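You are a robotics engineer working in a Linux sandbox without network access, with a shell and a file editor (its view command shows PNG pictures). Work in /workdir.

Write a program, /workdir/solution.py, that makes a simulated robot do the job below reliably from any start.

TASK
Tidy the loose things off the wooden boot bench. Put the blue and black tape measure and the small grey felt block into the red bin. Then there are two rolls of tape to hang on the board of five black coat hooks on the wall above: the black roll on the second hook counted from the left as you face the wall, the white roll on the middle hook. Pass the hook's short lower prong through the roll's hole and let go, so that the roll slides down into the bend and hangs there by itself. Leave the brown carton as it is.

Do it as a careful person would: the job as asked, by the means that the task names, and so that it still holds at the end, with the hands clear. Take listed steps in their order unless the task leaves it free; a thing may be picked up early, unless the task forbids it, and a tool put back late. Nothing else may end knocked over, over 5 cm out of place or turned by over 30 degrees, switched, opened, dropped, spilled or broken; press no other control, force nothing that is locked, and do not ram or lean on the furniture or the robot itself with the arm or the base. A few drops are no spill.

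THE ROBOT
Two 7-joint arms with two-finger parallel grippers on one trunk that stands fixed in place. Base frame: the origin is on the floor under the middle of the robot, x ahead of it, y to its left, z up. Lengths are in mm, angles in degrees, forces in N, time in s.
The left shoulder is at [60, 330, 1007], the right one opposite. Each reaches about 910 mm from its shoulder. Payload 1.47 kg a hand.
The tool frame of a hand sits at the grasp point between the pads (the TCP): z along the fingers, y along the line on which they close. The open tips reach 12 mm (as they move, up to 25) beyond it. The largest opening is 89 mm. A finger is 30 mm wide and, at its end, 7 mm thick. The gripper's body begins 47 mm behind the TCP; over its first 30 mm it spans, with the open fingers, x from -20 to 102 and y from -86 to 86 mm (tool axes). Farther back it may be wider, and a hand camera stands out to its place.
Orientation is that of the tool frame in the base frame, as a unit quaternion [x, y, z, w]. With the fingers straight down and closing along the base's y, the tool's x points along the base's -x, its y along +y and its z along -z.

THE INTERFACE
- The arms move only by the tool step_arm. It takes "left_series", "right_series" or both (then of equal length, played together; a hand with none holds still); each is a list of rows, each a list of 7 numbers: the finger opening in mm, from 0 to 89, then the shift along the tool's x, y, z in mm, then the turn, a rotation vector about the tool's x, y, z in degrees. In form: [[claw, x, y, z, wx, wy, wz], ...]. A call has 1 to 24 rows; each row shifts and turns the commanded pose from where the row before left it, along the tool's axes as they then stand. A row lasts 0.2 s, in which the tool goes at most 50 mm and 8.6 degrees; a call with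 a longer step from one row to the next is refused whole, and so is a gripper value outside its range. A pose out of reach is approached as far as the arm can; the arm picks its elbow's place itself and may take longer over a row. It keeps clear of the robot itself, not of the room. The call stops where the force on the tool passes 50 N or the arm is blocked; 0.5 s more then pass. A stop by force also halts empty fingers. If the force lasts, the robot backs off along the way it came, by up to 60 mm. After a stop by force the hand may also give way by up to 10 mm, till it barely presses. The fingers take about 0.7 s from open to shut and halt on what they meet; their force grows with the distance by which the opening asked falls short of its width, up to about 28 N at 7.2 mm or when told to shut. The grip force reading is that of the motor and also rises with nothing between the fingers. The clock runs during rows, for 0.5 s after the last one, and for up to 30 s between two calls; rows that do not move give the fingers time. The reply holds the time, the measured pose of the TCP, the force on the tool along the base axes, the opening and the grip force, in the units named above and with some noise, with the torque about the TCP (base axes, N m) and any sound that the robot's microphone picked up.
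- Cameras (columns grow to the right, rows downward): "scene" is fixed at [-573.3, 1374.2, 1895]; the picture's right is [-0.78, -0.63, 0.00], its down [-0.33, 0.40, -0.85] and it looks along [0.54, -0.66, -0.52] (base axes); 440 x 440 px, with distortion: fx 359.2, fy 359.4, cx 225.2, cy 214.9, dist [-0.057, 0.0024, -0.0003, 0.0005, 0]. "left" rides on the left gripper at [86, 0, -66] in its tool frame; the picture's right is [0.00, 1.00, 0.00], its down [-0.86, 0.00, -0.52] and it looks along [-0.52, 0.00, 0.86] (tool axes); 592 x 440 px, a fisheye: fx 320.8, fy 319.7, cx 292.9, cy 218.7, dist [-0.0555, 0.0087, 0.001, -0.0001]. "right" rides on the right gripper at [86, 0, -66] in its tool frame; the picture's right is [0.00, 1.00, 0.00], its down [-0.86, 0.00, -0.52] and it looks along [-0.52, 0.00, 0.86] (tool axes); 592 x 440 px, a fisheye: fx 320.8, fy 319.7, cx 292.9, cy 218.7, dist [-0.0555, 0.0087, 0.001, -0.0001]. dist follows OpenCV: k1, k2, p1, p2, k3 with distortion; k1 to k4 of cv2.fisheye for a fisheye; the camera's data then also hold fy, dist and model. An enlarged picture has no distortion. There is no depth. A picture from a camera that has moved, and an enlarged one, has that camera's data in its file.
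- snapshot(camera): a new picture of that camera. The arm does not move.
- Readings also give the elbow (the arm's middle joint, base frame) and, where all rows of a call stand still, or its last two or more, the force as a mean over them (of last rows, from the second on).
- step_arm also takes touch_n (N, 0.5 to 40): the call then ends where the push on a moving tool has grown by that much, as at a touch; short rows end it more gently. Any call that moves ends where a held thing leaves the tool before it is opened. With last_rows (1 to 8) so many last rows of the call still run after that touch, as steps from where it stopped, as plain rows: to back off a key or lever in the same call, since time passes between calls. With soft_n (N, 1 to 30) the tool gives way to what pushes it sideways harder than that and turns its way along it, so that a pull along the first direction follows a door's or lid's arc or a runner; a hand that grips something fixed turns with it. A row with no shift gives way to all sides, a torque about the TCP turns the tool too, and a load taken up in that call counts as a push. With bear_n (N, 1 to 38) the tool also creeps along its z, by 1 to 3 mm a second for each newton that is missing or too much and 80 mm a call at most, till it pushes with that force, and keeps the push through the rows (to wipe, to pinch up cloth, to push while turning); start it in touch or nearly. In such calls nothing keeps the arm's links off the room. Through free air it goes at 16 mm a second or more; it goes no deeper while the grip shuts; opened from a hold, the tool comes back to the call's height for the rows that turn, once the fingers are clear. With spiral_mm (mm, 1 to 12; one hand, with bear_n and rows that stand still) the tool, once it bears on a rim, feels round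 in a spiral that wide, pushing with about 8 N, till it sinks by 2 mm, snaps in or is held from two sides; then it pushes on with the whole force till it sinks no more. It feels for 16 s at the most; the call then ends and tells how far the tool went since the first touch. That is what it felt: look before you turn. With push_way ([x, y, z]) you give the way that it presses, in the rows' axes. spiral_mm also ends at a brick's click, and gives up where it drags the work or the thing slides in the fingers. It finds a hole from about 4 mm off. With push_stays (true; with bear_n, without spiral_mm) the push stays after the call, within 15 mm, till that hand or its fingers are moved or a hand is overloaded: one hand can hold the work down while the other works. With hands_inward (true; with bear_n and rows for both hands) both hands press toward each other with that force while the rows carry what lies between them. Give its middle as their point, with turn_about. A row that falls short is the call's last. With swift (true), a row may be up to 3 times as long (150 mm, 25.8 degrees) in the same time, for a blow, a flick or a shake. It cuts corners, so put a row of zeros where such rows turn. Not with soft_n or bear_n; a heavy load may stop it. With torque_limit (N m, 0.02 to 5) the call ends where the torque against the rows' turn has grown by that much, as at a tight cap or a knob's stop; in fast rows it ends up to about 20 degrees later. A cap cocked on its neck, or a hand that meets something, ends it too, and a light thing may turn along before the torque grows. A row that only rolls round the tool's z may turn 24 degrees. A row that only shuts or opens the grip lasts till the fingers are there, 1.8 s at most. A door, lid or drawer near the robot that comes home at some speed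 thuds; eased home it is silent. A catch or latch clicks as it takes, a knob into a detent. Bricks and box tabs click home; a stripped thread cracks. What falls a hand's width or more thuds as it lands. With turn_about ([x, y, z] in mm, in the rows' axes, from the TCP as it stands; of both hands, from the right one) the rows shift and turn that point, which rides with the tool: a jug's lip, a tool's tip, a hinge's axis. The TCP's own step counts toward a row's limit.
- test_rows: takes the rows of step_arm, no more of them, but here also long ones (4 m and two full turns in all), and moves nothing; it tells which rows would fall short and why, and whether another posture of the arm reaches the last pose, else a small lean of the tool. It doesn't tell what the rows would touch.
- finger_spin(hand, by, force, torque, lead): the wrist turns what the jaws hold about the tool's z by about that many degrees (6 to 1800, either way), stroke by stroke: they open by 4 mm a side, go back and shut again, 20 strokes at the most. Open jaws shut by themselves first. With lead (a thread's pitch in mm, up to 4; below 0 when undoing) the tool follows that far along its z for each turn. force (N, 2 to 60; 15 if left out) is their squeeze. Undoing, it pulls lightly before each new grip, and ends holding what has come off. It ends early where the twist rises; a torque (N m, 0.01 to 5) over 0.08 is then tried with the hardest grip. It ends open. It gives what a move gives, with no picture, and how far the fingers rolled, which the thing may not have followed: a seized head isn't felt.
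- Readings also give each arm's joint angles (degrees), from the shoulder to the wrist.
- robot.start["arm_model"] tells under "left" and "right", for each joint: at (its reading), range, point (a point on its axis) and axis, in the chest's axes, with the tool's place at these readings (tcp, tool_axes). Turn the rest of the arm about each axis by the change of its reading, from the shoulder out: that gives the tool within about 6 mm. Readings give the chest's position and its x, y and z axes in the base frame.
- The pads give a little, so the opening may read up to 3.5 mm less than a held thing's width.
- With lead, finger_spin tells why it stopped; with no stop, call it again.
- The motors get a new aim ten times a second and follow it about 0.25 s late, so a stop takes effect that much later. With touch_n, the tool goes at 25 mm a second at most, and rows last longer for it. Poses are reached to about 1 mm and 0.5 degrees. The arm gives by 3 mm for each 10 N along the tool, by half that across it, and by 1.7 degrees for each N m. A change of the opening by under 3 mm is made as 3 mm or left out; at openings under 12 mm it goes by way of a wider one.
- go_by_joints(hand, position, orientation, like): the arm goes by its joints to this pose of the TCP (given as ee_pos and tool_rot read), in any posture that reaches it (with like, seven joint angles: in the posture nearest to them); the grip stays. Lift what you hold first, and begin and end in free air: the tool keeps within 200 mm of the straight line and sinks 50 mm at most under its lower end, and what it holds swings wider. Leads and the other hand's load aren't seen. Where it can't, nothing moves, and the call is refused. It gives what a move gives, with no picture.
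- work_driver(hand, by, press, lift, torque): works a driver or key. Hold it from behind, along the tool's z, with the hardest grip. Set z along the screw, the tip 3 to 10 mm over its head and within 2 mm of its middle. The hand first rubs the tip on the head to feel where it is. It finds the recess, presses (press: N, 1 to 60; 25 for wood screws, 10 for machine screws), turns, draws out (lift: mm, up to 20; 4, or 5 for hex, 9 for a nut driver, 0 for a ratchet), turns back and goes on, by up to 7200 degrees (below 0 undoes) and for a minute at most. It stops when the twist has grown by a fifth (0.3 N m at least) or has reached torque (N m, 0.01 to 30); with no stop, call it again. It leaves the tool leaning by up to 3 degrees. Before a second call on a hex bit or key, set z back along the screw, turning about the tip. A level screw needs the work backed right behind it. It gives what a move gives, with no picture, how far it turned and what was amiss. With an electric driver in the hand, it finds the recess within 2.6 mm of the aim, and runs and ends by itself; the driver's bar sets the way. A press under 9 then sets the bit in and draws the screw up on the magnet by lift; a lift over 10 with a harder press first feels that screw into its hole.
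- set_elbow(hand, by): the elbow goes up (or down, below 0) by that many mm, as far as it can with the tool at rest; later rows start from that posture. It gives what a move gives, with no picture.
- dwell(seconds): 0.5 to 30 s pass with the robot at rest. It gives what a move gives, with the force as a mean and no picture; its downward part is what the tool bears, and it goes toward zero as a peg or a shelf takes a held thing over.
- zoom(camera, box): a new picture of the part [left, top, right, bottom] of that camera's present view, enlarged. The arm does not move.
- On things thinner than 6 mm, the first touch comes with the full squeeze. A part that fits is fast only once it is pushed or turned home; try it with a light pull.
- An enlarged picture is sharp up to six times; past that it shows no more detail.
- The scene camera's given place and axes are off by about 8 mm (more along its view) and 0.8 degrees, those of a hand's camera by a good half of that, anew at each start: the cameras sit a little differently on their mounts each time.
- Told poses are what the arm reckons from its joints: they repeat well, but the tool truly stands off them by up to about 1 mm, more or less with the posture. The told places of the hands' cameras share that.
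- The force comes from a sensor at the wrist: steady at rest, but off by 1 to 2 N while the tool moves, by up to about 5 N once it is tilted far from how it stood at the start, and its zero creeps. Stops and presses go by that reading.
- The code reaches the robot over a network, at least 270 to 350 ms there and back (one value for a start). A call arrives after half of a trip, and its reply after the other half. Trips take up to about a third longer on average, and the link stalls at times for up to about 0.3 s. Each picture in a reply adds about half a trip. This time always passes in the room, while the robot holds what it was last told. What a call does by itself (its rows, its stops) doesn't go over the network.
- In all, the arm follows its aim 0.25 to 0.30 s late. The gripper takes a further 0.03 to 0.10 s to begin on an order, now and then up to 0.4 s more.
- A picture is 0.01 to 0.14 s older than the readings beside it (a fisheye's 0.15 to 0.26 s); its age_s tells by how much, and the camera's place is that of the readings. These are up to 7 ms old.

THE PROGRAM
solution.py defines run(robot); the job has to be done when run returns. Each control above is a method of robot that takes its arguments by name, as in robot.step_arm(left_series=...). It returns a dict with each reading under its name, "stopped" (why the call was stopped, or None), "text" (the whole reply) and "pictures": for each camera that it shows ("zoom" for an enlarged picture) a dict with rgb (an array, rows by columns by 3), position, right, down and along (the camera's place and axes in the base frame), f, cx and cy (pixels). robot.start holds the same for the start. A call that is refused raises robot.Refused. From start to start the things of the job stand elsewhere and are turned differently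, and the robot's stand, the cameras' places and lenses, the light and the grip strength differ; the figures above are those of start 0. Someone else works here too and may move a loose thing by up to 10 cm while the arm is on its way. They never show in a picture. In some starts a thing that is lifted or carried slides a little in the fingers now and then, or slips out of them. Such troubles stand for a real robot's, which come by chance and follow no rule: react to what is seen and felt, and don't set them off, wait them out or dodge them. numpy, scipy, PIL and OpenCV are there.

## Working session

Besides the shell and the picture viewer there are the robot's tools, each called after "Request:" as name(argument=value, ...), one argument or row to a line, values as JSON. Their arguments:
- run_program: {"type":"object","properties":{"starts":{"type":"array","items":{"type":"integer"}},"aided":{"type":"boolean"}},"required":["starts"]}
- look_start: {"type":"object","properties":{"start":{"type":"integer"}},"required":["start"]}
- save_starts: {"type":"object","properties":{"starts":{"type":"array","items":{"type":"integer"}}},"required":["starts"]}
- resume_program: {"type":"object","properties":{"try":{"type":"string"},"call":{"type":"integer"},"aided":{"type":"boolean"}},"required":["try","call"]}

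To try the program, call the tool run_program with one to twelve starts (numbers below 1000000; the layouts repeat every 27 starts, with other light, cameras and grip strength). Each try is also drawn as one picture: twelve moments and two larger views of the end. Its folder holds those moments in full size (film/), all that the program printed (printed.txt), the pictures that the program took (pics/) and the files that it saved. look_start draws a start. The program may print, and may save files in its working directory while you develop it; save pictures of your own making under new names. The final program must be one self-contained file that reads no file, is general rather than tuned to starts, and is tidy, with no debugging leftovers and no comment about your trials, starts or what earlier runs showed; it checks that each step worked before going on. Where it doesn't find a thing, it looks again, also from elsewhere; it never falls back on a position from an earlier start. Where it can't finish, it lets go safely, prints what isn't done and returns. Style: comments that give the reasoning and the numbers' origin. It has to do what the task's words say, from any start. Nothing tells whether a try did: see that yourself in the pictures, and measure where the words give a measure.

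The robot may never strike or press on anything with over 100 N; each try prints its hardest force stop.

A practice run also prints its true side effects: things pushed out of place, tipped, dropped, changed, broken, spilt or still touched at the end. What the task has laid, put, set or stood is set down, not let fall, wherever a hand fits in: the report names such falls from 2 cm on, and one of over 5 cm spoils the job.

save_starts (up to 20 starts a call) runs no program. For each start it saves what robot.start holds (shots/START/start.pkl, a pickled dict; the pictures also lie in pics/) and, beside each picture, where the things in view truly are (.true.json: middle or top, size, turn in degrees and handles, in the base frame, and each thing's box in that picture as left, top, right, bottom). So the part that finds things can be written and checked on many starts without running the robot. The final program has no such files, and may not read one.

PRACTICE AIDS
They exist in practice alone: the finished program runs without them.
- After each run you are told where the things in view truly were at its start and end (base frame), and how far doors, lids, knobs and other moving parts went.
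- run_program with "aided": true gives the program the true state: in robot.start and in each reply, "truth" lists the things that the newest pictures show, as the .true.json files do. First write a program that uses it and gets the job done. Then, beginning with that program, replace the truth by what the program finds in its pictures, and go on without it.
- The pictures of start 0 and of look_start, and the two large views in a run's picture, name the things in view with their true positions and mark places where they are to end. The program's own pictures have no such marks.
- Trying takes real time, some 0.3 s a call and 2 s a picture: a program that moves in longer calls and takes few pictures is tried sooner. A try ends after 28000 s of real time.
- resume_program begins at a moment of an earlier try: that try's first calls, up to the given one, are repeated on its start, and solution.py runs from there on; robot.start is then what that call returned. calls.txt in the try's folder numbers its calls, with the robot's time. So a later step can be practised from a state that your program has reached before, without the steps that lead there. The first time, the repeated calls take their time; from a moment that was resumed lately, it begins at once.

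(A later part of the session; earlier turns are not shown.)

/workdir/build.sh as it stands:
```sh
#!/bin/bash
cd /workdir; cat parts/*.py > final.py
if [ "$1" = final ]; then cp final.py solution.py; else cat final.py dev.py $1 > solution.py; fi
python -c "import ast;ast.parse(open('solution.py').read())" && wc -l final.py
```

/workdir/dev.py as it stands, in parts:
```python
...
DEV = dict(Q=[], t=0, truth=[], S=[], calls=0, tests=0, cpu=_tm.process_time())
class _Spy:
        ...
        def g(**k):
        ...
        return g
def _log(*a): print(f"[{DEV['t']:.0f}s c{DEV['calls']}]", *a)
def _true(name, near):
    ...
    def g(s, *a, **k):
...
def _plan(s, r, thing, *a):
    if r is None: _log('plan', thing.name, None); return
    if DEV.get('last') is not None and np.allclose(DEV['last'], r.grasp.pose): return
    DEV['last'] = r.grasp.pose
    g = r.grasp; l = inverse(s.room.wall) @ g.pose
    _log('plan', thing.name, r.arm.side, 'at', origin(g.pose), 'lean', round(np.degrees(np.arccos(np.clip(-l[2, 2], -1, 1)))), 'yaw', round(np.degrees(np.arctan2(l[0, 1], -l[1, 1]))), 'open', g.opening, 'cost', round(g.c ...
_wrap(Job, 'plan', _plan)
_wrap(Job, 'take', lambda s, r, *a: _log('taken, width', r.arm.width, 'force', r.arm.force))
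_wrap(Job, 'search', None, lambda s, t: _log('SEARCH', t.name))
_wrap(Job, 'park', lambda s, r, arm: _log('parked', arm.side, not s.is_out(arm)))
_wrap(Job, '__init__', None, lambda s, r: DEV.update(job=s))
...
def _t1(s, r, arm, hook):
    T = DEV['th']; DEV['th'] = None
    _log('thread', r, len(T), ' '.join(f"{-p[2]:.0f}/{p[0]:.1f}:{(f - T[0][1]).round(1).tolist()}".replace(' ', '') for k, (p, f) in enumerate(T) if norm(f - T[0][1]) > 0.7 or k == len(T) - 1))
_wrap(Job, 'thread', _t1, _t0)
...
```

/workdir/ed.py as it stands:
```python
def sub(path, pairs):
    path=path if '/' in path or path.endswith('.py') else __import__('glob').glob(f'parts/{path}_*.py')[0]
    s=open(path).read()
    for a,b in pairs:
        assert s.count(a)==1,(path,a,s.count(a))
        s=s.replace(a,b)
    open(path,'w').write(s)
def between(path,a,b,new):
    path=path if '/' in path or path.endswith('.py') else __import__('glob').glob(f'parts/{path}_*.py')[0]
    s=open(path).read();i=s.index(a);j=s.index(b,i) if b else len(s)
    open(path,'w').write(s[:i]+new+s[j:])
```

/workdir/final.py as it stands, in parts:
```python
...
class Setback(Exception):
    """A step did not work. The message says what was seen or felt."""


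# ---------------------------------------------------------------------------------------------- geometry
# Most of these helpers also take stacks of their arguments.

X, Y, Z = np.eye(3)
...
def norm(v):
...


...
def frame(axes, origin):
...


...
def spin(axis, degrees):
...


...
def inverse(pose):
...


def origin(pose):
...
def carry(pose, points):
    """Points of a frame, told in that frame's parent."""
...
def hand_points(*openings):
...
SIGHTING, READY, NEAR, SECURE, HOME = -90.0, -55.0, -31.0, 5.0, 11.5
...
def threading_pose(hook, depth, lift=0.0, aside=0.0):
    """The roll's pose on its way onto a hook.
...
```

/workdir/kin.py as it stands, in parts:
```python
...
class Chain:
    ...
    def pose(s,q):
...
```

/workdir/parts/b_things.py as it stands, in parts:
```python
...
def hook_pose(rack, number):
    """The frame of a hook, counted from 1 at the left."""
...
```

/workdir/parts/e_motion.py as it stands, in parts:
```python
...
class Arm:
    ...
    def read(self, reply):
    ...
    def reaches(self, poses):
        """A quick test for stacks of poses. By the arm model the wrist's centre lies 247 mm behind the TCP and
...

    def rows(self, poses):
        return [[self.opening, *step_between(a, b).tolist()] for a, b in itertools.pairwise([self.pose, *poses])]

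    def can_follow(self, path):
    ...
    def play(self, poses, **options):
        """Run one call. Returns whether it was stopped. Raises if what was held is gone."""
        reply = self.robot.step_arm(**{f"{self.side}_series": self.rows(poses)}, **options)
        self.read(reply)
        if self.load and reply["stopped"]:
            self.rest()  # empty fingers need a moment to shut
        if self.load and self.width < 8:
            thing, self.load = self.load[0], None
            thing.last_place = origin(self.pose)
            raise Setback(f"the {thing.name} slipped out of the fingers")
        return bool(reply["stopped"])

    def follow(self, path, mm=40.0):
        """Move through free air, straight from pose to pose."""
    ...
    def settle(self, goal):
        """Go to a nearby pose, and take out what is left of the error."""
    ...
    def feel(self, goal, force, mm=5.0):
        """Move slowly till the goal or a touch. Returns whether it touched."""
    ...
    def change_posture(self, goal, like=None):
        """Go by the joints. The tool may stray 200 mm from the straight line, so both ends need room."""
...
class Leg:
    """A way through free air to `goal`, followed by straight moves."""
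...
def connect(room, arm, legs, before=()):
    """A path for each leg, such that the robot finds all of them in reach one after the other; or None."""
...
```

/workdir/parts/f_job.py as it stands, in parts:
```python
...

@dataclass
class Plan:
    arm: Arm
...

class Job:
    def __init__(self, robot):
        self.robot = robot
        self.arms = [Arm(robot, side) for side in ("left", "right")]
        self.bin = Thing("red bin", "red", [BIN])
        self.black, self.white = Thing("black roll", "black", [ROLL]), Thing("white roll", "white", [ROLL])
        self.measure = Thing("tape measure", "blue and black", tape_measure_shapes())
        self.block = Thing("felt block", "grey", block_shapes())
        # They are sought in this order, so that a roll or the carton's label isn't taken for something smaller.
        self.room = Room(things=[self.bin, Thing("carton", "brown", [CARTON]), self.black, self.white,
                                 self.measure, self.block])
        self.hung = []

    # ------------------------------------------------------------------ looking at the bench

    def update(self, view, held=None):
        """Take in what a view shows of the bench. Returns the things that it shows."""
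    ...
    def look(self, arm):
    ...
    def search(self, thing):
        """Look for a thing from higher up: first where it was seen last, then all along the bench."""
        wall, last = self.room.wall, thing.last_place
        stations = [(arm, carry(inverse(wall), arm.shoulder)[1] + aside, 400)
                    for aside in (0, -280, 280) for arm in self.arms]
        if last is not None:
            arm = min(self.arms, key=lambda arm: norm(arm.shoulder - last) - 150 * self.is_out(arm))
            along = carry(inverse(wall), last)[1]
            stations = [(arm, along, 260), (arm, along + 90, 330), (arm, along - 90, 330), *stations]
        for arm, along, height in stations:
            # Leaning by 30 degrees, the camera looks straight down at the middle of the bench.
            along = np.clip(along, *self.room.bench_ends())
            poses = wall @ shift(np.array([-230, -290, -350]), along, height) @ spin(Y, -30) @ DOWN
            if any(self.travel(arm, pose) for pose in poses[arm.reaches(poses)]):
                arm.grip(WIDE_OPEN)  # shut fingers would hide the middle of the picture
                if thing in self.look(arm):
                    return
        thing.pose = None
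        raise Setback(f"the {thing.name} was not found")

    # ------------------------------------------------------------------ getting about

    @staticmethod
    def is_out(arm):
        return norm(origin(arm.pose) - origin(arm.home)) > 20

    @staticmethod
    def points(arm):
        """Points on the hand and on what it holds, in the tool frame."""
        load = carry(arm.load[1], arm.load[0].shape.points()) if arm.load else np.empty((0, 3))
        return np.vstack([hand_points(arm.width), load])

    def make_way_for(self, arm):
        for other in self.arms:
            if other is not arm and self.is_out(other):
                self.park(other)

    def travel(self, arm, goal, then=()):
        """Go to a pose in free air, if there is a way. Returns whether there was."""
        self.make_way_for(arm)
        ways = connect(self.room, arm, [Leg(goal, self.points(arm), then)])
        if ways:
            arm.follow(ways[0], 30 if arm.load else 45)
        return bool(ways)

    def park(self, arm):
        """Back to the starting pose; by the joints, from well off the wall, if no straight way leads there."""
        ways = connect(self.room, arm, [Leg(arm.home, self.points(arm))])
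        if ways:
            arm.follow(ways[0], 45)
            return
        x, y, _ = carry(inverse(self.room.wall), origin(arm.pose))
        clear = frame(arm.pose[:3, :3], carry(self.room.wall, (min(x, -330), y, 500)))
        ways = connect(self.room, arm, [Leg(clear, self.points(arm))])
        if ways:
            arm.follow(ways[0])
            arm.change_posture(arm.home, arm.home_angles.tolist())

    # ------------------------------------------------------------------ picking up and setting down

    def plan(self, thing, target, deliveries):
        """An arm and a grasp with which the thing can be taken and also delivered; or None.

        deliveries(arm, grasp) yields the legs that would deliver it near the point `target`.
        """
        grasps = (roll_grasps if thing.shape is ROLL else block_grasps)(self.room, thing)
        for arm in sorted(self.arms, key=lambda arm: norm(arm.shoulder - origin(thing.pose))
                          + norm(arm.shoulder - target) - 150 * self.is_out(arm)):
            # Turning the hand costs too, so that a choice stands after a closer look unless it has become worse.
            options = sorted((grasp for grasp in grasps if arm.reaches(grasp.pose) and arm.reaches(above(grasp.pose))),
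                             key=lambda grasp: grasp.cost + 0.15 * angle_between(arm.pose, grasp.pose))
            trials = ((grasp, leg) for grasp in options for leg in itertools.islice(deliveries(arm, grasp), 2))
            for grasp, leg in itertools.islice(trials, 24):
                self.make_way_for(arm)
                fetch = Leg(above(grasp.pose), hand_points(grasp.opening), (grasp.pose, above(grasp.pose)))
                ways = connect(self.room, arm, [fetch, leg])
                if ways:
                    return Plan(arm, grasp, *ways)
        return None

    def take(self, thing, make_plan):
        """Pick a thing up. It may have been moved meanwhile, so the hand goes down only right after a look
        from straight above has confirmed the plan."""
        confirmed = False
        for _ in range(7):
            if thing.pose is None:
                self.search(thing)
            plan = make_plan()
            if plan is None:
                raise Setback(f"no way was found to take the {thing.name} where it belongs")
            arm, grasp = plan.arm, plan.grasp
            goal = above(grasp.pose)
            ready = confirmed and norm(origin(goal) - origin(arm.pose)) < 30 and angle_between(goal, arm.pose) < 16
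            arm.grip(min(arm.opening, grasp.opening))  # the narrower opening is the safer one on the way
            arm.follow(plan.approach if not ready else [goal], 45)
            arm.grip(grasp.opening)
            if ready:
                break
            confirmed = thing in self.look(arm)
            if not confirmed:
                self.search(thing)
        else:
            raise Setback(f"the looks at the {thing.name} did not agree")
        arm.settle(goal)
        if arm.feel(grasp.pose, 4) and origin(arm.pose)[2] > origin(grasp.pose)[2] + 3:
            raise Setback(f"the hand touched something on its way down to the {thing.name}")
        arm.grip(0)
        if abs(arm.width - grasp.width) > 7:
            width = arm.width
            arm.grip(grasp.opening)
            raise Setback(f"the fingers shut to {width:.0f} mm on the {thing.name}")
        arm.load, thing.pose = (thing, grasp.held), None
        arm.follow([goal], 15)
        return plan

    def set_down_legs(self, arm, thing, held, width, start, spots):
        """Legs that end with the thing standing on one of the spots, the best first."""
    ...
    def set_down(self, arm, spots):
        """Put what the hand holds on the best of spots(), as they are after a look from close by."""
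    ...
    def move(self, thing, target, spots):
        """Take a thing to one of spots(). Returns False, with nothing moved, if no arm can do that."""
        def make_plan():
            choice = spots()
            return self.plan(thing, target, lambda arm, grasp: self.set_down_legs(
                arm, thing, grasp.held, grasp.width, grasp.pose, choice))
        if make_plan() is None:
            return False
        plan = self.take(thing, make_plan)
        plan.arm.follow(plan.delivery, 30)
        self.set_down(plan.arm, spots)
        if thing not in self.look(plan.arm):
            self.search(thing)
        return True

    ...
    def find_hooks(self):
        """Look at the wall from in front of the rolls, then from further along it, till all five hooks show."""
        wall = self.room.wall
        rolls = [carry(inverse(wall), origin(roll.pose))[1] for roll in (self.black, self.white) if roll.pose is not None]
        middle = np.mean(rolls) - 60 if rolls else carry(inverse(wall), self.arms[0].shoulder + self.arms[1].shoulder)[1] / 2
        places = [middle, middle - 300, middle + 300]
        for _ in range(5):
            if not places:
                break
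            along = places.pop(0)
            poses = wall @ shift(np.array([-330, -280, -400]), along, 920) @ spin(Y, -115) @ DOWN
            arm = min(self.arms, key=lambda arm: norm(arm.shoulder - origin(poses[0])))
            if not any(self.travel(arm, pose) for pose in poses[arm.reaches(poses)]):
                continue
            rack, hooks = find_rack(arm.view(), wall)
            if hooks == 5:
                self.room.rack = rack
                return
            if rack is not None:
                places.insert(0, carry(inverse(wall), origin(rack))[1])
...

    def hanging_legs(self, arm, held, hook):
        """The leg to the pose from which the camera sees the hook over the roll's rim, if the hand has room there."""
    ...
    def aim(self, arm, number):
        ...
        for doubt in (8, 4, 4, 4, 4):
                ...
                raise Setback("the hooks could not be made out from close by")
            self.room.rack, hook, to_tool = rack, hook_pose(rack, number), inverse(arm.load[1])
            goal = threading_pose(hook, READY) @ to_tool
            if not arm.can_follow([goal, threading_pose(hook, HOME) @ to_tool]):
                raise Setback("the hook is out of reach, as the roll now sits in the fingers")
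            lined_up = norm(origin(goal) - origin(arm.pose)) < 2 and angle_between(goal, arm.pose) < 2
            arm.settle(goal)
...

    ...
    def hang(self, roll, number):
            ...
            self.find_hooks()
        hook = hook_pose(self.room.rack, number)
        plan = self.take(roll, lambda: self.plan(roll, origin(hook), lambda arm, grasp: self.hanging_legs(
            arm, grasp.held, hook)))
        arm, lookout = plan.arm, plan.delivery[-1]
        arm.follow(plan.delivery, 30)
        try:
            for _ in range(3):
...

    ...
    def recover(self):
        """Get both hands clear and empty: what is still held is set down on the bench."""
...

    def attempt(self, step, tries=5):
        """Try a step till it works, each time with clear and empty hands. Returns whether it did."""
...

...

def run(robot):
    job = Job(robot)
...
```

Request:
run_program(
  starts=[0,15,22,11,16,26],
  aided=true,
)

```text
start 0: the program ran to its end; ended at 253 s after 540 calls; force stops 0; side effects: none; picture: runs/015_start0/film.png
truly, at the start (base frame, mm): tape measure middle [471.0, 275.0, 493.0], turned 41.0 degrees; parts bin middle [607.0, 82.0, 490.0], turned 5.0 degrees; felt block middle [390.0, 451.0, 477.0], turned -19.0 degrees; tape roll middle [134.0, 700.0, 480.0], turned -45.0 degrees; second coat hooks hook top [180.0, 732.0, 1568.0], turned -45.0 degrees; tape roll middle [233.0, 601.0, 480.0], turned -45.0 degrees; third coat hooks hook top [279.0, 633.0, 1568.0], turned -45.0 degrees
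truly, at the end (base frame, mm): tape measure middle [471.0, 275.0, 493.0], turned 41.0 degrees; parts bin middle [607.0, 82.0, 490.0], turned 5.0 degrees; felt block middle [390.0, 451.0, 477.0], turned -19.0 degrees; tape roll middle [134.0, 700.0, 480.0], turned -45.0 degrees; second coat hooks hook top [180.0, 732.0, 1568.0], turned -45.0 degrees; tape roll middle [233.0, 601.0, 480.0], turned -45.0 degrees; third coat hooks hook top [279.0, 633.0, 1568.0], turned -45.0 degrees
[0s c0] look#1 wall 700.4 44.9 
[0s c0] look#1 wall 697.9 44.9 
ends [-480.  670.] [-1480.  -490.]
[0s c7] plan black roll left at [ 99.4 728.1 492.8] lean 30 yaw 0 open 50.0 cost 0 held [-14.2  43.   29.7] tests 7 cpu 2
    [[-150.0, 457.0, 148.0], [-158.0, 455.0, 282.0], [-166.0, 453.0, 415.0], [-203.0, 445.0, 1040.0], [-203.0, 445.0, 1040.0]]
[0s c116] plan white roll left at [271.6 610.7 492.8] lean 30 yaw 60 open 50.0 cost 18 held [-14.2 -43.   29.7] tests 116 cpu 12
    [[-150.0, 252.0, 148.0], [-187.0, 229.0, 772.0], [-195.0, 224.0, 906.0], [-203.0, 219.0, 1040.0], [-203.0, 219.0, 1040.0]]
[64s c121] rack [100.  99. 100. 100.  98.] moved [2.3 3.3 4.4] err [ 0.9  0.  -1.7]
[(array([  75.9, -100.3,   35.5,  154.3,  -97.7,  111.1,   38.1]), np.True_), (array([  65.2,  -41.8,  -29.8,   98.9,  -21.9,  117.2, -148.4]), np.False_)]
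[64s c361] plan black roll None
[64s c540] plan white roll left at [193.4 578.4 492.8] lean 30 yaw 75 open 50.0 cost 22 held [-14.2  43.   29.7] tests 537 cpu 54
    [[-230.0, 284.0, 268.0], [-230.0, 487.0, 384.0], [-230.0, 491.0, 499.0], [-230.0, 305.0, 1039.0], [-201.0, 305.0, 1039.0]]
[64s c540] end; tests 537 cpu 54

start 15: the program ran to its end; ended at 223 s after 503 calls; force stops 0; side effects: none; picture: runs/015_start15/film.png
truly, at the start (base frame, mm): tape measure middle [276.0, 444.0, 493.0], turned 140.0 degrees; parts bin middle [659.0, 160.0, 490.0], turned 158.0 degrees; felt block middle [443.0, 297.0, 477.0], turned 99.0 degrees; tape roll middle [170.0, 735.0, 480.0], turned -45.0 degrees; second coat hooks hook top [216.0, 767.0, 1568.0], turned -45.0 degrees; tape roll middle [269.0, 636.0, 480.0], turned -45.0 degrees; third coat hooks hook top [315.0, 668.0, 1568.0], turned -45.0 degrees
truly, at the end (base frame, mm): tape measure middle [276.0, 444.0, 493.0], turned 140.0 degrees; parts bin middle [659.0, 160.0, 490.0], turned 158.0 degrees; felt block middle [443.0, 297.0, 477.0], turned 99.0 degrees; tape roll middle [170.0, 735.0, 480.0], turned -45.0 degrees; second coat hooks hook top [216.0, 767.0, 1568.0], turned -45.0 degrees; tape roll middle [269.0, 636.0, 480.0], turned -45.0 degrees; third coat hooks hook top [315.0, 668.0, 1568.0], turned -45.0 degrees
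[0s c0] look#1 wall 753.3 45.2 
[0s c0] look#1 wall 752.0 45.2 
ends [-480.  650.] [-1500.  -490.]
[0s c8] plan black roll left at [139.3 761.8 492.8] lean 30 yaw 0 open 50.0 cost 0 held [-14.2  43.   29.7] tests 8 cpu 2
    [[-150.0, 454.0, 148.0], [-168.0, 451.0, 445.0], [-187.0, 449.0, 742.0], [-205.0, 446.0, 1040.0], [-205.0, 446.0, 1040.0]]
[0s c18] plan white roll left at [298.2 604.2 492.8] lean 30 yaw 0 open 50.0 cost 0 held [-14.2 -43.   29.7] tests 18 cpu 2
    [[-150.0, 230.0, 148.0], [-189.0, 223.0, 772.0], [-198.0, 222.0, 906.0], [-206.0, 220.0, 1040.0], [-206.0, 220.0, 1040.0]]
[18s c23] rack [100.  99.  98. 100.  99.] moved [1.3 1.6 5.3] err [ 0.6  2.1 -3.2]
[(array([  77. , -108.6,   25.7,  158.4, -106.4,  103.7,   36. ]), np.True_), (array([  65.1,  -41.9,  -29.8,   98.8,  -21.9,  117.2, -148.4]), np.False_)]
[18s c263] plan black roll None
[18s c503] plan white roll None
[18s c503] end; tests 500 cpu 50

start 22: the program ran to its end; ended at 22 s after 28 calls; force stops 0; side effects: none; picture: runs/015_start22/film.png
truly, at the start (base frame, mm): tape measure middle [292.0, -348.0, 493.0], turned 67.0 degrees; parts bin middle [78.0, -671.0, 490.0], turned -49.0 degrees; felt block middle [382.0, -611.0, 477.0], turned 136.0 degrees; tape roll middle [665.0, -240.0, 480.0], turned -135.0 degrees; second coat hooks hook top [697.0, -286.0, 1568.0], turned -135.0 degrees; tape roll middle [566.0, -339.0, 480.0], turned -135.0 degrees; third coat hooks hook top [598.0, -385.0, 1568.0], turned -135.0 degrees
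truly, at the end (base frame, mm): tape measure middle [292.0, -348.0, 493.0], turned 67.0 degrees; parts bin middle [78.0, -671.0, 490.0], turned -49.0 degrees; felt block middle [382.0, -611.0, 477.0], turned 136.0 degrees; tape roll middle [665.0, -240.0, 480.0], turned -135.0 degrees; second coat hooks hook top [697.0, -286.0, 1568.0], turned -135.0 degrees; tape roll middle [566.0, -339.0, 480.0], turned -135.0 degrees; third coat hooks hook top [598.0, -385.0, 1568.0], turned -135.0 degrees
[0s c0] look#1 wall 747.7 -45.1 
[0s c0] look#1 wall 752.6 -45.1 
ends [-620.  860.] [ 970. 1490.]
[0s c8] plan black roll right at [ 618.6 -243.3  492.8] lean 30 yaw -45 open 50.0 cost 14 held [-14.2 -43.   29.7] tests 8 cpu 2
    [[-230.0, 239.0, 268.0], [-230.0, 226.0, 808.0], [-230.0, 224.0, 924.0], [-230.0, 221.0, 1040.0], [-208.0, 221.0, 1040.0]]
[0s c16] plan white roll right at [ 533.5 -371.5  492.8] lean 30 yaw 0 open 50.0 cost 0 held [-14.2 -43.   29.7] tests 16 cpu 2
    [[-150.0, 88.0, 148.0], [-169.0, 86.0, 445.0], [-188.0, 83.0, 742.0], [-207.0, 81.0, 1040.0], [-207.0, 81.0, 1040.0]]
[19s c24] rack [100.  99.  99. 100. 100.] moved [0.  1.1 4.3] err [ 0.7 -0.3 -1.6]
[(array([  89.5,  -52.4,  -32.6,   96.7,  -32. ,  126.2, -132. ]), np.False_), (array([  46.1,  -21.7,   11.6,  125.9, -107.8,  105.7,   98.8]), np.True_)]
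[19s c26] plan black roll right at [ 618.6 -243.3  492.8] lean 30 yaw -45 open 50.0 cost 14 held [-14.2 -43.   29.7] tests 23 cpu 2
    [[-230.0, 239.0, 268.0], [-230.0, 233.0, 525.0], [-230.0, 227.0, 782.0], [-230.0, 221.0, 1039.0], [-206.0, 221.0, 1039.0]]
[19s c28] plan white roll right at [ 533.5 -371.5  492.8] lean 30 yaw 0 open 50.0 cost 0 held [-14.2 -43.   29.7] tests 25 cpu 3
    [[-150.0, 88.0, 148.0], [-189.0, 83.0, 772.0], [-197.0, 82.0, 906.0], [-206.0, 81.0, 1039.0], [-206.0, 81.0, 1039.0]]
[19s c28] end; tests 25 cpu 3

start 11: the program ran to its end; ended at 18 s after 19 calls; force stops 0; side effects: none; picture: runs/015_start11/film.png
truly, at the start (base frame, mm): tape measure middle [539.0, 0.0, 493.0], turned 27.0 degrees; parts bin middle [655.0, -384.0, 490.0], turned 98.0 degrees; felt block middle [628.0, 32.0, 477.0], turned 103.0 degrees; tape roll middle [740.0, 400.0, 480.0], turned -90.0 degrees; second coat hooks hook top [795.0, 390.0, 1568.0], turned -90.0 degrees; tape roll middle [740.0, 260.0, 480.0], turned -90.0 degrees; third coat hooks hook top [795.0, 250.0, 1568.0], turned -90.0 degrees
truly, at the end (base frame, mm): tape measure middle [539.0, 0.0, 493.0], turned 27.0 degrees; parts bin middle [655.0, -384.0, 490.0], turned 98.0 degrees; felt block middle [628.0, 32.0, 477.0], turned 103.0 degrees; tape roll middle [740.0, 400.0, 480.0], turned -90.0 degrees; second coat hooks hook top [795.0, 390.0, 1568.0], turned -90.0 degrees; tape roll middle [740.0, 260.0, 480.0], turned -90.0 degrees; third coat hooks hook top [795.0, 250.0, 1568.0], turned -90.0 degrees
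[0s c0] look#1 wall 851.7 0.1 
[0s c0] look#1 wall 853.2 0.1 
ends [-490.  980.] [-1500.  1490.]
[0s c4] plan black roll left at [736.1 442.  492. ] lean 45 yaw 0 open 50.0 cost 45 held [-20.2  43.   25.2] tests 4 cpu 2
    [[-150.0, 442.0, 147.0], [-169.0, 439.0, 444.0], [-188.0, 436.0, 741.0], [-207.0, 433.0, 1038.0], [-207.0, 433.0, 1038.0]]
[0s c9] plan white roll left at [740.7 216.  492. ] lean 45 yaw 0 open 50.0 cost 45 held [-20.2 -43.   25.2] tests 9 cpu 2
    [[-150.0, 216.0, 147.0], [-169.0, 213.0, 444.0], [-188.0, 210.0, 741.0], [-207.0, 207.0, 1038.0], [-207.0, 207.0, 1038.0]]
[15s c14] rack [ 99.  99.  99. 100.  99.] moved [-0.3  1.8  6.7] err [ 1.3 -2.8 -1.7]
[(array([  77.5,  -60.3,  -41. ,  134.5, -151.9,   50.2,  102.5]), np.True_), (array([  60.4,  -40.2,  -28.5,   99.2,  -20. ,  116. , -151.2]), np.False_)]
[15s c17] plan black roll left at [736.1 442.  492. ] lean 45 yaw 0 open 50.0 cost 45 held [-20.2  43.   25.2] tests 14 cpu 2
    [[-150.0, 442.0, 147.0], [-188.0, 434.0, 771.0], [-196.0, 433.0, 905.0], [-204.0, 431.0, 1038.0], [-204.0, 431.0, 1038.0]]
[15s c19] plan white roll left at [740.7 216.  492. ] lean 45 yaw 0 open 50.0 cost 45 held [-20.2 -43.   25.2] tests 16 cpu 2
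    [[-150.0, 216.0, 147.0], [-189.0, 208.0, 771.0], [-197.0, 207.0, 905.0], [-205.0, 205.0, 1038.0], [-205.0, 205.0, 1038.0]]
[15s c19] end; tests 16 cpu 2

start 16: the program ran to its end; ended at 12 s after 15 calls; force stops 0; side effects: none; picture: runs/015_start16/film.png
truly, at the start (base frame, mm): tape measure middle [613.0, -96.0, 493.0], turned 179.0 degrees; parts bin middle [539.0, -315.0, 490.0], turned 175.0 degrees; felt block middle [508.0, 219.0, 477.0], turned -178.0 degrees; tape roll middle [540.0, 500.0, 480.0], turned -90.0 degrees; second coat hooks hook top [595.0, 490.0, 1568.0], turned -90.0 degrees; tape roll middle [540.0, 360.0, 480.0], turned -90.0 degrees; third coat hooks hook top [595.0, 350.0, 1568.0], turned -90.0 degrees
truly, at the end (base frame, mm): tape measure middle [613.0, -96.0, 493.0], turned 179.0 degrees; parts bin middle [539.0, -315.0, 490.0], turned 175.0 degrees; felt block middle [508.0, 219.0, 477.0], turned -178.0 degrees; tape roll middle [540.0, 500.0, 480.0], turned -90.0 degrees; second coat hooks hook top [595.0, 490.0, 1568.0], turned -90.0 degrees; tape roll middle [540.0, 360.0, 480.0], turned -90.0 degrees; third coat hooks hook top [595.0, 350.0, 1568.0], turned -90.0 degrees
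[0s c0] look#1 wall 648.8 0.1 
[0s c0] look#1 wall 650.0 0.0 
ends [-390.  750.] [-1450.  1490.]
[0s c2] plan black roll left at [534.3 544.  492.8] lean 30 yaw 0 open 50.0 cost 0 held [-14.2  43.   29.7] tests 2 cpu 1
    [[-150.0, 544.0, 148.0], [-188.0, 536.0, 772.0], [-196.0, 535.0, 906.0], [-204.0, 533.0, 1040.0], [-204.0, 533.0, 1040.0]]
[0s c6] plan white roll left at [535.9 318.5 492.8] lean 30 yaw 0 open 50.0 cost 0 held [-14.2 -43.   29.7] tests 6 cpu 2
    [[-150.0, 319.0, 148.0], [-168.0, 315.0, 445.0], [-186.0, 311.0, 742.0], [-205.0, 307.0, 1040.0], [-205.0, 307.0, 1040.0]]
[9s c9] rack [ 98.  98.  96. 100.  99.] moved [2.8 0.2 7.3] err [ 0.2 -0.1 -2.6]
[(array([ 12.5, -78.1,  -4.7, 164.6,  21.1, -24.1, -28.3]), np.True_), (array([  60.3,  -40.2,  -28.5,   99.1,  -20. ,  116. , -151.2]), np.False_)]
[9s c11] plan black roll left at [534.3 544.  492.8] lean 30 yaw 0 open 50.0 cost 0 held [-14.2  43.   29.7] tests 9 cpu 2
    [[-150.0, 544.0, 148.0], [-186.0, 537.0, 771.0], [-194.0, 535.0, 905.0], [-202.0, 533.0, 1038.0], [-202.0, 533.0, 1038.0]]
[9s c15] plan white roll left at [535.9 318.5 492.8] lean 30 yaw 0 open 50.0 cost 0 held [-14.2 -43.   29.7] tests 13 cpu 2
    [[-150.0, 319.0, 148.0], [-187.0, 311.0, 771.0], [-194.0, 309.0, 905.0], [-202.0, 307.0, 1038.0], [-202.0, 307.0, 1038.0]]
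[9s c15] end; tests 13 cpu 2

start 26: the program ran to its end; ended at 25 s after 29 calls; force stops 0; side effects: none; picture: runs/015_start26/film.png
truly, at the start (base frame, mm): tape measure middle [710.0, -395.0, 493.0], turned -141.0 degrees; parts bin middle [569.0, -622.0, 490.0], turned 45.0 degrees; felt block middle [526.0, -102.0, 477.0], turned -7.0 degrees; tape roll middle [640.0, 100.0, 480.0], turned -90.0 degrees; second coat hooks hook top [695.0, 90.0, 1568.0], turned -90.0 degrees; tape roll middle [640.0, -40.0, 480.0], turned -90.0 degrees; third coat hooks hook top [695.0, -50.0, 1568.0], turned -90.0 degrees
truly, at the end (base frame, mm): tape measure middle [710.0, -395.0, 493.0], turned -141.0 degrees; parts bin middle [569.0, -622.0, 490.0], turned 45.0 degrees; felt block middle [526.0, -102.0, 477.0], turned -7.0 degrees; tape roll middle [640.0, 100.0, 480.0], turned -90.0 degrees; second coat hooks hook top [695.0, 90.0, 1568.0], turned -90.0 degrees; tape roll middle [640.0, -40.0, 480.0], turned -90.0 degrees; third coat hooks hook top [695.0, -50.0, 1568.0], turned -90.0 degrees
[0s c0] look#1 wall 749.7 0.2 
[0s c0] look#1 wall 748.4 0.1 
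ends [-790.  350.] [-1500.  1490.]
[0s c5] plan black roll left at [635.7 143.5 492.8] lean 30 yaw 0 open 50.0 cost 0 held [-14.2  43.   29.7] tests 5 cpu 2
    [[-150.0, 144.0, 148.0], [-187.0, 137.0, 772.0], [-195.0, 135.0, 906.0], [-203.0, 134.0, 1040.0], [-203.0, 134.0, 1040.0]]
[0s c7] plan white roll right at [637.  -81.9 492.8] lean 30 yaw 0 open 50.0 cost 0 held [-14.2 -43.   29.7] tests 7 cpu 2
    [[-150.0, -82.0, 148.0], [-187.0, -89.0, 772.0], [-195.0, -91.0, 906.0], [-203.0, -92.0, 1040.0], [-203.0, -92.0, 1040.0]]
[10s c10] rack [ 98.  97. 100. 100. 100.] moved [2.9 0.5 5.9] err [ 1.7  1.8 -0.1]
[(array([  87.1,  -51.3,  -32.7,   97. ,  -30.9,  125.1, -133.8]), np.False_), (array([ 89.3,  -0.8, -21.4, 113. ,  58. , -81. , -60.2]), np.True_)]
[23s c22] parked right True
[23s c27] plan black roll left at [635.7 143.5 492.8] lean 30 yaw 0 open 50.0 cost 0 held [-14.2  43.   29.7] tests 23 cpu 2
    [[-230.0, 144.0, 268.0], [-230.0, 138.0, 809.0], [-230.0, 137.0, 925.0], [-230.0, 136.0, 1041.0], [-201.0, 136.0, 1041.0]]
[23s c29] plan white roll right at [637.  -81.9 492.8] lean 30 yaw 0 open 50.0 cost 0 held [-14.2 -43.   29.7] tests 25 cpu 2
    [[-150.0, -82.0, 148.0], [-187.0, -87.0, 773.0], [-195.0, -89.0, 907.0], [-202.0, -90.0, 1041.0], [-202.0, -90.0, 1041.0]]
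[23s c29] end; tests 25 cpu 2
```

```bash
cd /workdir && python - <<'E'
from ed import *
sub('a',[('''    """A step did not work. The message says what was seen or felt."""
''','''    """A step did not work. The message says what was seen or felt."""


class Slip(Setback):
    """What the hand held has left the fingers."""
''')])
sub('e',[('raise Setback(f"the {thing.name} slipped','raise Slip(f"the {thing.name} slipped'),
('''    def rows(self, poses):''','''    def is_out(self):
        return norm(origin(self.pose) - origin(self.home)) > 20

    def rows(self, poses):''')])
between('f',"@dataclass\nclass Plan","class Job","")
between('f',"    @staticmethod\n    def is_out","    # ------------------------------------------------------------------ picking up",'''    def make_way_for(self, arm):
        for other in self.arms:
            if other is not arm and other.is_out():
                self.park(other)

    def travel(self, arm, goal, then=()):
        """Go to a pose in free air, if there is a way that also lets the straight moves `then` follow.

        Returns whether there was.
        """
        load = carry(arm.load[1], arm.load[0].shape.points()) if arm.load else np.empty((0, 3))
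        ways = connect(self.room, arm, [Leg(goal, np.vstack([hand_points(arm.width), load]), then)])
        if ways:
            arm.follow(ways[0], 30 if arm.load else 45)
        return bool(ways)

    def park(self, arm):
        """Back to the starting pose, and to the starting posture, since long moves wind the joints up.

        The posture is changed by the joints, 340 mm off the wall: the hand is 112 mm wide and may stray by 200 mm.
        """
        def off_the_wall(pose):
            x, y, z = carry(inverse(self.room.wall), origin(pose))
            return frame(pose[:3, :3], carry(self.room.wall, (min(x, -340), y, max(z, 450))))

        if np.abs(arm.angles - arm.home_angles).max() < 10:
            return
        roomy = off_the_wall(arm.home)
        if self.travel(arm, roomy) or self.travel(arm, off_the_wall(arm.pose)):
            arm.change_posture(roomy, arm.home_angles.tolist())
        self.travel(arm, arm.home)

    def park_both(self):
        for arm in self.arms:
            self.park(arm)

''')
s=open('parts/f_job.py').read()
s=s.replace("self.is_out(arm)","arm.is_out()")
open('parts/f_job.py','w').write(s)
sub('f',[('''            if any(self.travel(arm, pose) for pose in poses[arm.reaches(poses)]):
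                arm.grip''','''            poses = poses[arm.reaches(poses)]
            if len(poses):
                self.make_way_for(arm)
            if any(self.travel(arm, pose) for pose in poses):
                arm.grip'''),
("        self.hung = []\n","        self.hung = []\n        self.tried = []  # the grasps that were used in the present step\n"),
('''"""An arm and a grasp with which the thing can be taken and also delivered; or None.''','''"""An arm, a grasp and the way there, with which the thing can be taken and also delivered; or None.'''),
('''        for arm in sorted(self.arms, key=lambda arm: norm(arm.shoulder - origin(thing.pose))''','''        for grasp in grasps:  # after a setback another grasp gets its chance
            grasp.cost += 30 * sum(np.allclose(grasp.held, other.held) for other in self.tried)
        for arm in sorted(self.arms, key=lambda arm: norm(arm.shoulder - origin(thing.pose))'''),
("return Plan(arm, grasp, *ways)","return arm, grasp, ways[0]"),
('''        from straight above has confirmed the plan."""''','''        from straight above has confirmed the plan. Returns the arm."""'''),
("arm, grasp = plan.arm, plan.grasp","arm, grasp, approach = plan"),
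("arm.follow(plan.approach if not ready else [goal], 45)","arm.follow([goal] if ready else approach, 45)"),
('''        arm.settle(goal)
        if arm.feel(grasp.pose''','''        self.tried.append(grasp)
        arm.settle(goal)
        if arm.feel(grasp.pose'''),
('''        arm.follow([goal], 15)
        return plan
''','''        arm.follow([goal], 15)
        return arm
'''),
('''        plan = self.take(thing, make_plan)
        plan.arm.follow(plan.delivery, 30)
        self.set_down(plan.arm, spots)
        if thing not in self.look(plan.arm):''','''        arm = self.take(thing, make_plan)
        self.set_down(arm, spots)
        if thing not in self.look(arm):'''),
('''            self.look(arm)
            for leg in itertools.islice(self.set_down_legs(arm, thing, held, arm.width, arm.pose, spots()), 12):
                ways = connect(self.room, arm, [leg])
                if ways:
                    break
            else:
                raise Setback(f"no place was found for the {thing.name}")
            ready = norm(origin(leg.goal) - origin(arm.pose)) < 60
            arm.follow(ways[0], 30)
            if ready:
                break
''','''            self.look(arm)
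            start = arm.pose
            legs = itertools.islice(self.set_down_legs(arm, thing, held, arm.width, start, spots()), 12)
            leg = next((leg for leg in legs if self.travel(arm, leg.goal, leg.then)), None)
            if leg is None:
                raise Setback(f"no place was found for the {thing.name}")
            if norm(origin(leg.goal) - origin(start)) < 60:
                break
'''),
('''            if not any(self.travel(arm, pose) for pose in poses[arm.reaches(poses)]):
                continue
''','''            self.make_way_for(arm)
            if not any(self.travel(arm, pose) for pose in poses[arm.reaches(poses)]):
                continue
'''),
('''            self.room.rack, hook, to_tool = rack, hook_pose(rack, number), inverse(arm.load[1])
            goal = threading_pose(hook, READY) @ to_tool
            if not arm.can_follow([goal, threading_pose(hook, HOME) @ to_tool]):
                raise Setback("the hook is out of reach, as the roll now sits in the fingers")
''','''            self.room.rack, hook, (roll, held) = rack, hook_pose(rack, number), arm.load
            for degrees in (0, 12, -12, 24, -24):  # the hand may go round the roll's axis, if that suits the arm
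                arm.load = roll, held @ spin(Z, degrees)
                goal, end = (threading_pose(hook, depth) @ inverse(arm.load[1]) for depth in (READY, HOME + 4))
                if arm.can_follow([goal, end]):
                    break
            else:
                raise Setback("the hook is out of reach, as the roll now sits in the fingers")
'''),
('''        hook = hook_pose(self.room.rack, number)
        plan = self.take(roll, lambda: self.plan(roll, origin(hook), lambda arm, grasp: self.hanging_legs(
            arm, grasp.held, hook)))
        arm, lookout = plan.arm, plan.delivery[-1]
        arm.follow(plan.delivery, 30)
''','''        self.park_both()
        hook = hook_pose(self.room.rack, number)
        arm = self.take(roll, lambda: self.plan(roll, origin(hook),
                                                lambda arm, grasp: self.hanging_legs(arm, grasp.held, hook)))
        if not any(self.travel(arm, leg.goal, leg.then) for leg in self.hanging_legs(arm, arm.load[1], hook)):
            raise Setback(f"no way was found to bring the {roll.name} to its hook")
        lookout = arm.pose
'''),
])
between('f',"    def attempt(","def run(",'''    def attempt(self, step, tries=7):
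        """Try a step till it works, each time with clear and empty hands. Returns whether it did."""
        self.tried, afresh = [], False
        for _ in range(tries):
            try:
                self.recover()
                if afresh:
                    self.park_both()
                step()
                return True
            except Setback as setback:
                print(f"Setback: {setback}.")
                afresh = not isinstance(setback, Slip)  # a slip is no fault of the arm's posture
        return False


''')
sub('dev.py',[("    if DEV.get('last') is not None and np.allclose(DEV['last'], r.grasp.pose): return\n    DEV['last'] = r.grasp.pose\n    g = r.grasp;","    g = r[1]\n    if DEV.get('last') is not None and np.allclose(DEV['last'], g.pose, atol=5): return\n    DEV['last'] = g.pose\n   "),
("r.arm.side","r[0].side"),("r.arm.width, 'force', r.arm.force","r.width, r.angles.round()"),
("_log('parked', arm.side, not s.is_out(arm))","DEV.get('pk' + arm.side) != tuple(arm.angles.round(-1)) and (DEV.update({'pk' + arm.side: tuple(arm.angles.round(-1))}) or _log('parked', arm.side, not arm.is_out(), (arm.angles - arm.home_angles).round()))"),
("_log('thread', r, len(T),","_log('thread', r, arm.angles.round(), len(T),"),
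# only a short digest goes to the console; the full log is saved
("def _log(*a): print(f\"[{DEV['t']:.0f}s c{DEV['calls']}]\", *a)","import builtins as _b\ndef print(*a):\n    _b.print(*a, file=open('log.txt', 'a'))\n    if str(a[0]).startswith(('Setback', 'Done', 'Not done')): _b.print(f\"[{DEV['t']:.0f}]\", *a)\ndef _log(*a): print(f\"[{DEV['t']:.0f}s c{DEV['calls']}]\", *a)"),
])
E
./build.sh
```

```text
1315 final.py
```

Request:
run_program(
  starts=[0,3,16,22,11,12],
  aided=true,
)

```text
start 0: the program ran to its end; ended at 852 s after 1128 calls; force stops 0; side effects: none; picture: runs/016_start0/film.png
truly, at the start (base frame, mm): tape measure middle [471.0, 275.0, 493.0], turned 41.0 degrees; parts bin middle [607.0, 82.0, 490.0], turned 5.0 degrees; felt block middle [390.0, 451.0, 477.0], turned -19.0 degrees; tape roll middle [134.0, 700.0, 480.0], turned -45.0 degrees; second coat hooks hook top [180.0, 732.0, 1568.0], turned -45.0 degrees; tape roll middle [233.0, 601.0, 480.0], turned -45.0 degrees; third coat hooks hook top [279.0, 633.0, 1568.0], turned -45.0 degrees
truly, at the end (base frame, mm): tape measure middle [610.0, 32.0, 497.0], turned 65.0 degrees; parts bin middle [607.0, 82.0, 490.0], turned 5.0 degrees; felt block middle [591.0, 106.0, 499.0], turned -94.0 degrees; tape roll middle [181.0, 732.0, 1498.0], turned -45.0 degrees; second coat hooks hook top [180.0, 732.0, 1568.0], turned -45.0 degrees; tape roll middle [278.0, 632.0, 1498.0], turned -53.0 degrees; third coat hooks hook top [279.0, 633.0, 1568.0], turned -45.0 degrees
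[76] Setback: the felt block slipped out of the fingers.
[236] Setback: the left arm was stopped on its way.
[313] Setback: the left arm fell short.
[567] Setback: no way was found to bring the white roll to its hook.
[852] Done.

start 3: the program ran to its end; ended at 598 s after 463 calls; force stops 0; side effects: none; picture: runs/016_start3/film.png
truly, at the start (base frame, mm): tape measure middle [453.0, -124.0, 493.0], turned 53.0 degrees; parts bin middle [453.0, -433.0, 490.0], turned -118.0 degrees; felt block middle [643.0, -70.0, 477.0], turned -65.0 degrees; tape roll middle [590.0, 350.0, 480.0], turned -90.0 degrees; second coat hooks hook top [645.0, 340.0, 1568.0], turned -90.0 degrees; tape roll middle [590.0, 210.0, 480.0], turned -90.0 degrees; third coat hooks hook top [645.0, 200.0, 1568.0], turned -90.0 degrees
truly, at the end (base frame, mm): tape measure middle [495.0, -455.0, 497.0], turned 61.0 degrees; parts bin middle [453.0, -433.0, 490.0], turned -118.0 degrees; felt block middle [421.0, -415.0, 481.0], turned -58.0 degrees; tape roll middle [646.0, 340.0, 1498.0], turned -90.0 degrees; second coat hooks hook top [645.0, 340.0, 1568.0], turned -90.0 degrees; tape roll middle [646.0, 201.0, 1498.0], turned -90.0 degrees; third coat hooks hook top [645.0, 200.0, 1568.0], turned -90.0 degrees
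[69] Setback: the hand touched something on its way down to the felt block.
[114] Setback: the felt block slipped out of the fingers.
[378] Setback: the hook is out of reach, as the roll now sits in the fingers.
[452] Setback: the hook is out of reach, as the roll now sits in the fingers.
[598] Done.

start 16: the program ran to its end; ended at 1881 s after 3241 calls; force stops 0; side effects: none; picture: runs/016_start16/film.png
truly, at the start (base frame, mm): tape measure middle [613.0, -96.0, 493.0], turned 179.0 degrees; parts bin middle [539.0, -315.0, 490.0], turned 175.0 degrees; felt block middle [508.0, 219.0, 477.0], turned -178.0 degrees; tape roll middle [540.0, 500.0, 480.0], turned -90.0 degrees; second coat hooks hook top [595.0, 490.0, 1568.0], turned -90.0 degrees; tape roll middle [540.0, 360.0, 480.0], turned -90.0 degrees; third coat hooks hook top [595.0, 350.0, 1568.0], turned -90.0 degrees
truly, at the end (base frame, mm): tape measure middle [532.0, -349.0, 497.0], turned 174.0 degrees; parts bin middle [539.0, -315.0, 490.0], turned 175.0 degrees; felt block middle [508.0, 219.0, 477.0], turned -178.0 degrees; tape roll middle [596.0, 490.0, 1498.0], turned -90.0 degrees; second coat hooks hook top [595.0, 490.0, 1568.0], turned -90.0 degrees; tape roll middle [405.0, 338.0, 480.0], turned -95.0 degrees; third coat hooks hook top [595.0, 350.0, 1568.0], turned -90.0 degrees
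[229] Setback: the right arm was stopped on its way.
[232] Setback: the right arm was stopped on its way.
[503] Setback: the looks at the felt block did not agree.
[782] Setback: the looks at the felt block did not agree.
[1063] Setback: the looks at the felt block did not agree.
[1249] Setback: the right arm was stopped on its way.
[1251] Setback: the right arm was stopped on its way.
[1451] Setback: the looks at the white roll did not agree.
[1494] Setback: the hook is out of reach, as the roll now sits in the fingers.
[1603] Setback: the looks at the white roll did not agree.
[1693] Setback: the looks at the white roll did not agree.
[1777] Setback: the looks at the white roll did not agree.
[1786] Setback: the left arm fell short.
[1863] Setback: the looks at the white roll did not agree.
[1880] Not done: the felt block into the bin; the white roll onto the middle hook.

start 22: the program ran to its end; ended at 2739 s after 5430 calls; force stops 0; side effects: none; picture: runs/016_start22/film.png
truly, at the start (base frame, mm): tape measure middle [292.0, -348.0, 493.0], turned 67.0 degrees; parts bin middle [78.0, -671.0, 490.0], turned -49.0 degrees; felt block middle [382.0, -611.0, 477.0], turned 136.0 degrees; tape roll middle [665.0, -240.0, 480.0], turned -135.0 degrees; second coat hooks hook top [697.0, -286.0, 1568.0], turned -135.0 degrees; tape roll middle [566.0, -339.0, 480.0], turned -135.0 degrees; third coat hooks hook top [598.0, -385.0, 1568.0], turned -135.0 degrees
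truly, at the end (base frame, mm): tape measure middle [84.0, -681.0, 497.0], turned -45.0 degrees; parts bin middle [78.0, -671.0, 490.0], turned -49.0 degrees; felt block middle [122.0, -633.0, 481.0], turned 131.0 degrees; tape roll middle [696.0, -286.0, 1498.0], turned -121.0 degrees; second coat hooks hook top [697.0, -286.0, 1568.0], turned -135.0 degrees; tape roll middle [597.0, -385.0, 1498.0], turned -135.0 degrees; third coat hooks hook top [598.0, -385.0, 1568.0], turned -135.0 degrees
[1611] Setback: the looks at the tape measure did not agree.
[2121] Setback: the looks at the tape measure did not agree.
[2168] Setback: the looks at the tape measure did not agree.
[2227] Setback: the looks at the tape measure did not agree.
[2275] Setback: the looks at the tape measure did not agree.
[2341] Setback: the looks at the tape measure did not agree.
[2385] Setback: the looks at the tape measure did not agree.
[2739] Not done: the tape measure into the bin.

start 11: the program ran to its end; ended at 358 s after 246 calls; force stops 0; side effects: none; picture: runs/016_start11/film.png
truly, at the start (base frame, mm): tape measure middle [539.0, 0.0, 493.0], turned 27.0 degrees; parts bin middle [655.0, -384.0, 490.0], turned 98.0 degrees; felt block middle [628.0, 32.0, 477.0], turned 103.0 degrees; tape roll middle [740.0, 400.0, 480.0], turned -90.0 degrees; second coat hooks hook top [795.0, 390.0, 1568.0], turned -90.0 degrees; tape roll middle [740.0, 260.0, 480.0], turned -90.0 degrees; third coat hooks hook top [795.0, 250.0, 1568.0], turned -90.0 degrees
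truly, at the end (base frame, mm): tape measure middle [607.0, -393.0, 497.0], turned 23.0 degrees; parts bin middle [655.0, -384.0, 490.0], turned 98.0 degrees; felt block middle [705.0, -376.0, 481.0], turned 128.0 degrees; tape roll middle [795.0, 390.0, 1498.0], turned -90.0 degrees; second coat hooks hook top [795.0, 390.0, 1568.0], turned -90.0 degrees; tape roll middle [795.0, 250.0, 1498.0], turned -90.0 degrees; third coat hooks hook top [795.0, 250.0, 1568.0], turned -90.0 degrees
[358] Done.

start 12: the program ran to its end; ended at 1345 s after 2641 calls; force stops 0; side effects: tape is still touched; picture: runs/016_start12/film.png
truly, at the start (base frame, mm): tape measure middle [607.0, 320.0, 493.0], turned -75.0 degrees; parts bin middle [509.0, 65.0, 490.0], turned 35.0 degrees; felt block middle [390.0, 519.0, 477.0], turned 139.0 degrees; tape roll middle [134.0, 700.0, 480.0], turned -45.0 degrees; second coat hooks hook top [180.0, 732.0, 1568.0], turned -45.0 degrees; tape roll middle [233.0, 601.0, 480.0], turned -45.0 degrees; third coat hooks hook top [279.0, 633.0, 1568.0], turned -45.0 degrees
truly, at the end (base frame, mm): tape measure middle [537.0, 27.0, 497.0], turned -69.0 degrees; parts bin middle [509.0, 65.0, 490.0], turned 35.0 degrees; felt block middle [480.0, 105.0, 481.0], turned -175.0 degrees; tape roll middle [180.0, 731.0, 1498.0], turned -46.0 degrees; second coat hooks hook top [180.0, 732.0, 1568.0], turned -45.0 degrees; tape roll middle [214.0, 506.0, 1465.0], turned -81.0 degrees; third coat hooks hook top [279.0, 633.0, 1568.0], turned -45.0 degrees
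[24] Setback: the left arm was stopped on its way.
[27] Setback: the left arm was stopped on its way.
[71] Setback: no way was found to take the tape measure where it belongs.
[250] Setback: no way was found to take the black roll where it belongs.
[398] Setback: the hook is out of reach, as the roll now sits in the fingers.
[718] Setback: the left arm fell short.
[718] Setback: no place was found for the white roll.
[718] Setback: no place was found for the white roll.
[718] Setback: no place was found for the white roll.
[718] Setback: no place was found for the white roll.
[718] Setback: no place was found for the white roll.
[718] Setback: no place was found for the white roll.
[718] Setback: no place was found for the white roll.
[718] Setback: no place was found for the white roll.
[718] Setback: no place was found for the white roll.
[718] Setback: no place was found for the white roll.
[718] Setback: no place was found for the white roll.
[718] Setback: no place was found for the white roll.
[718] Setback: no place was found for the white roll.
[718] Not done: the white roll onto the middle hook; the hands clear and empty.
```

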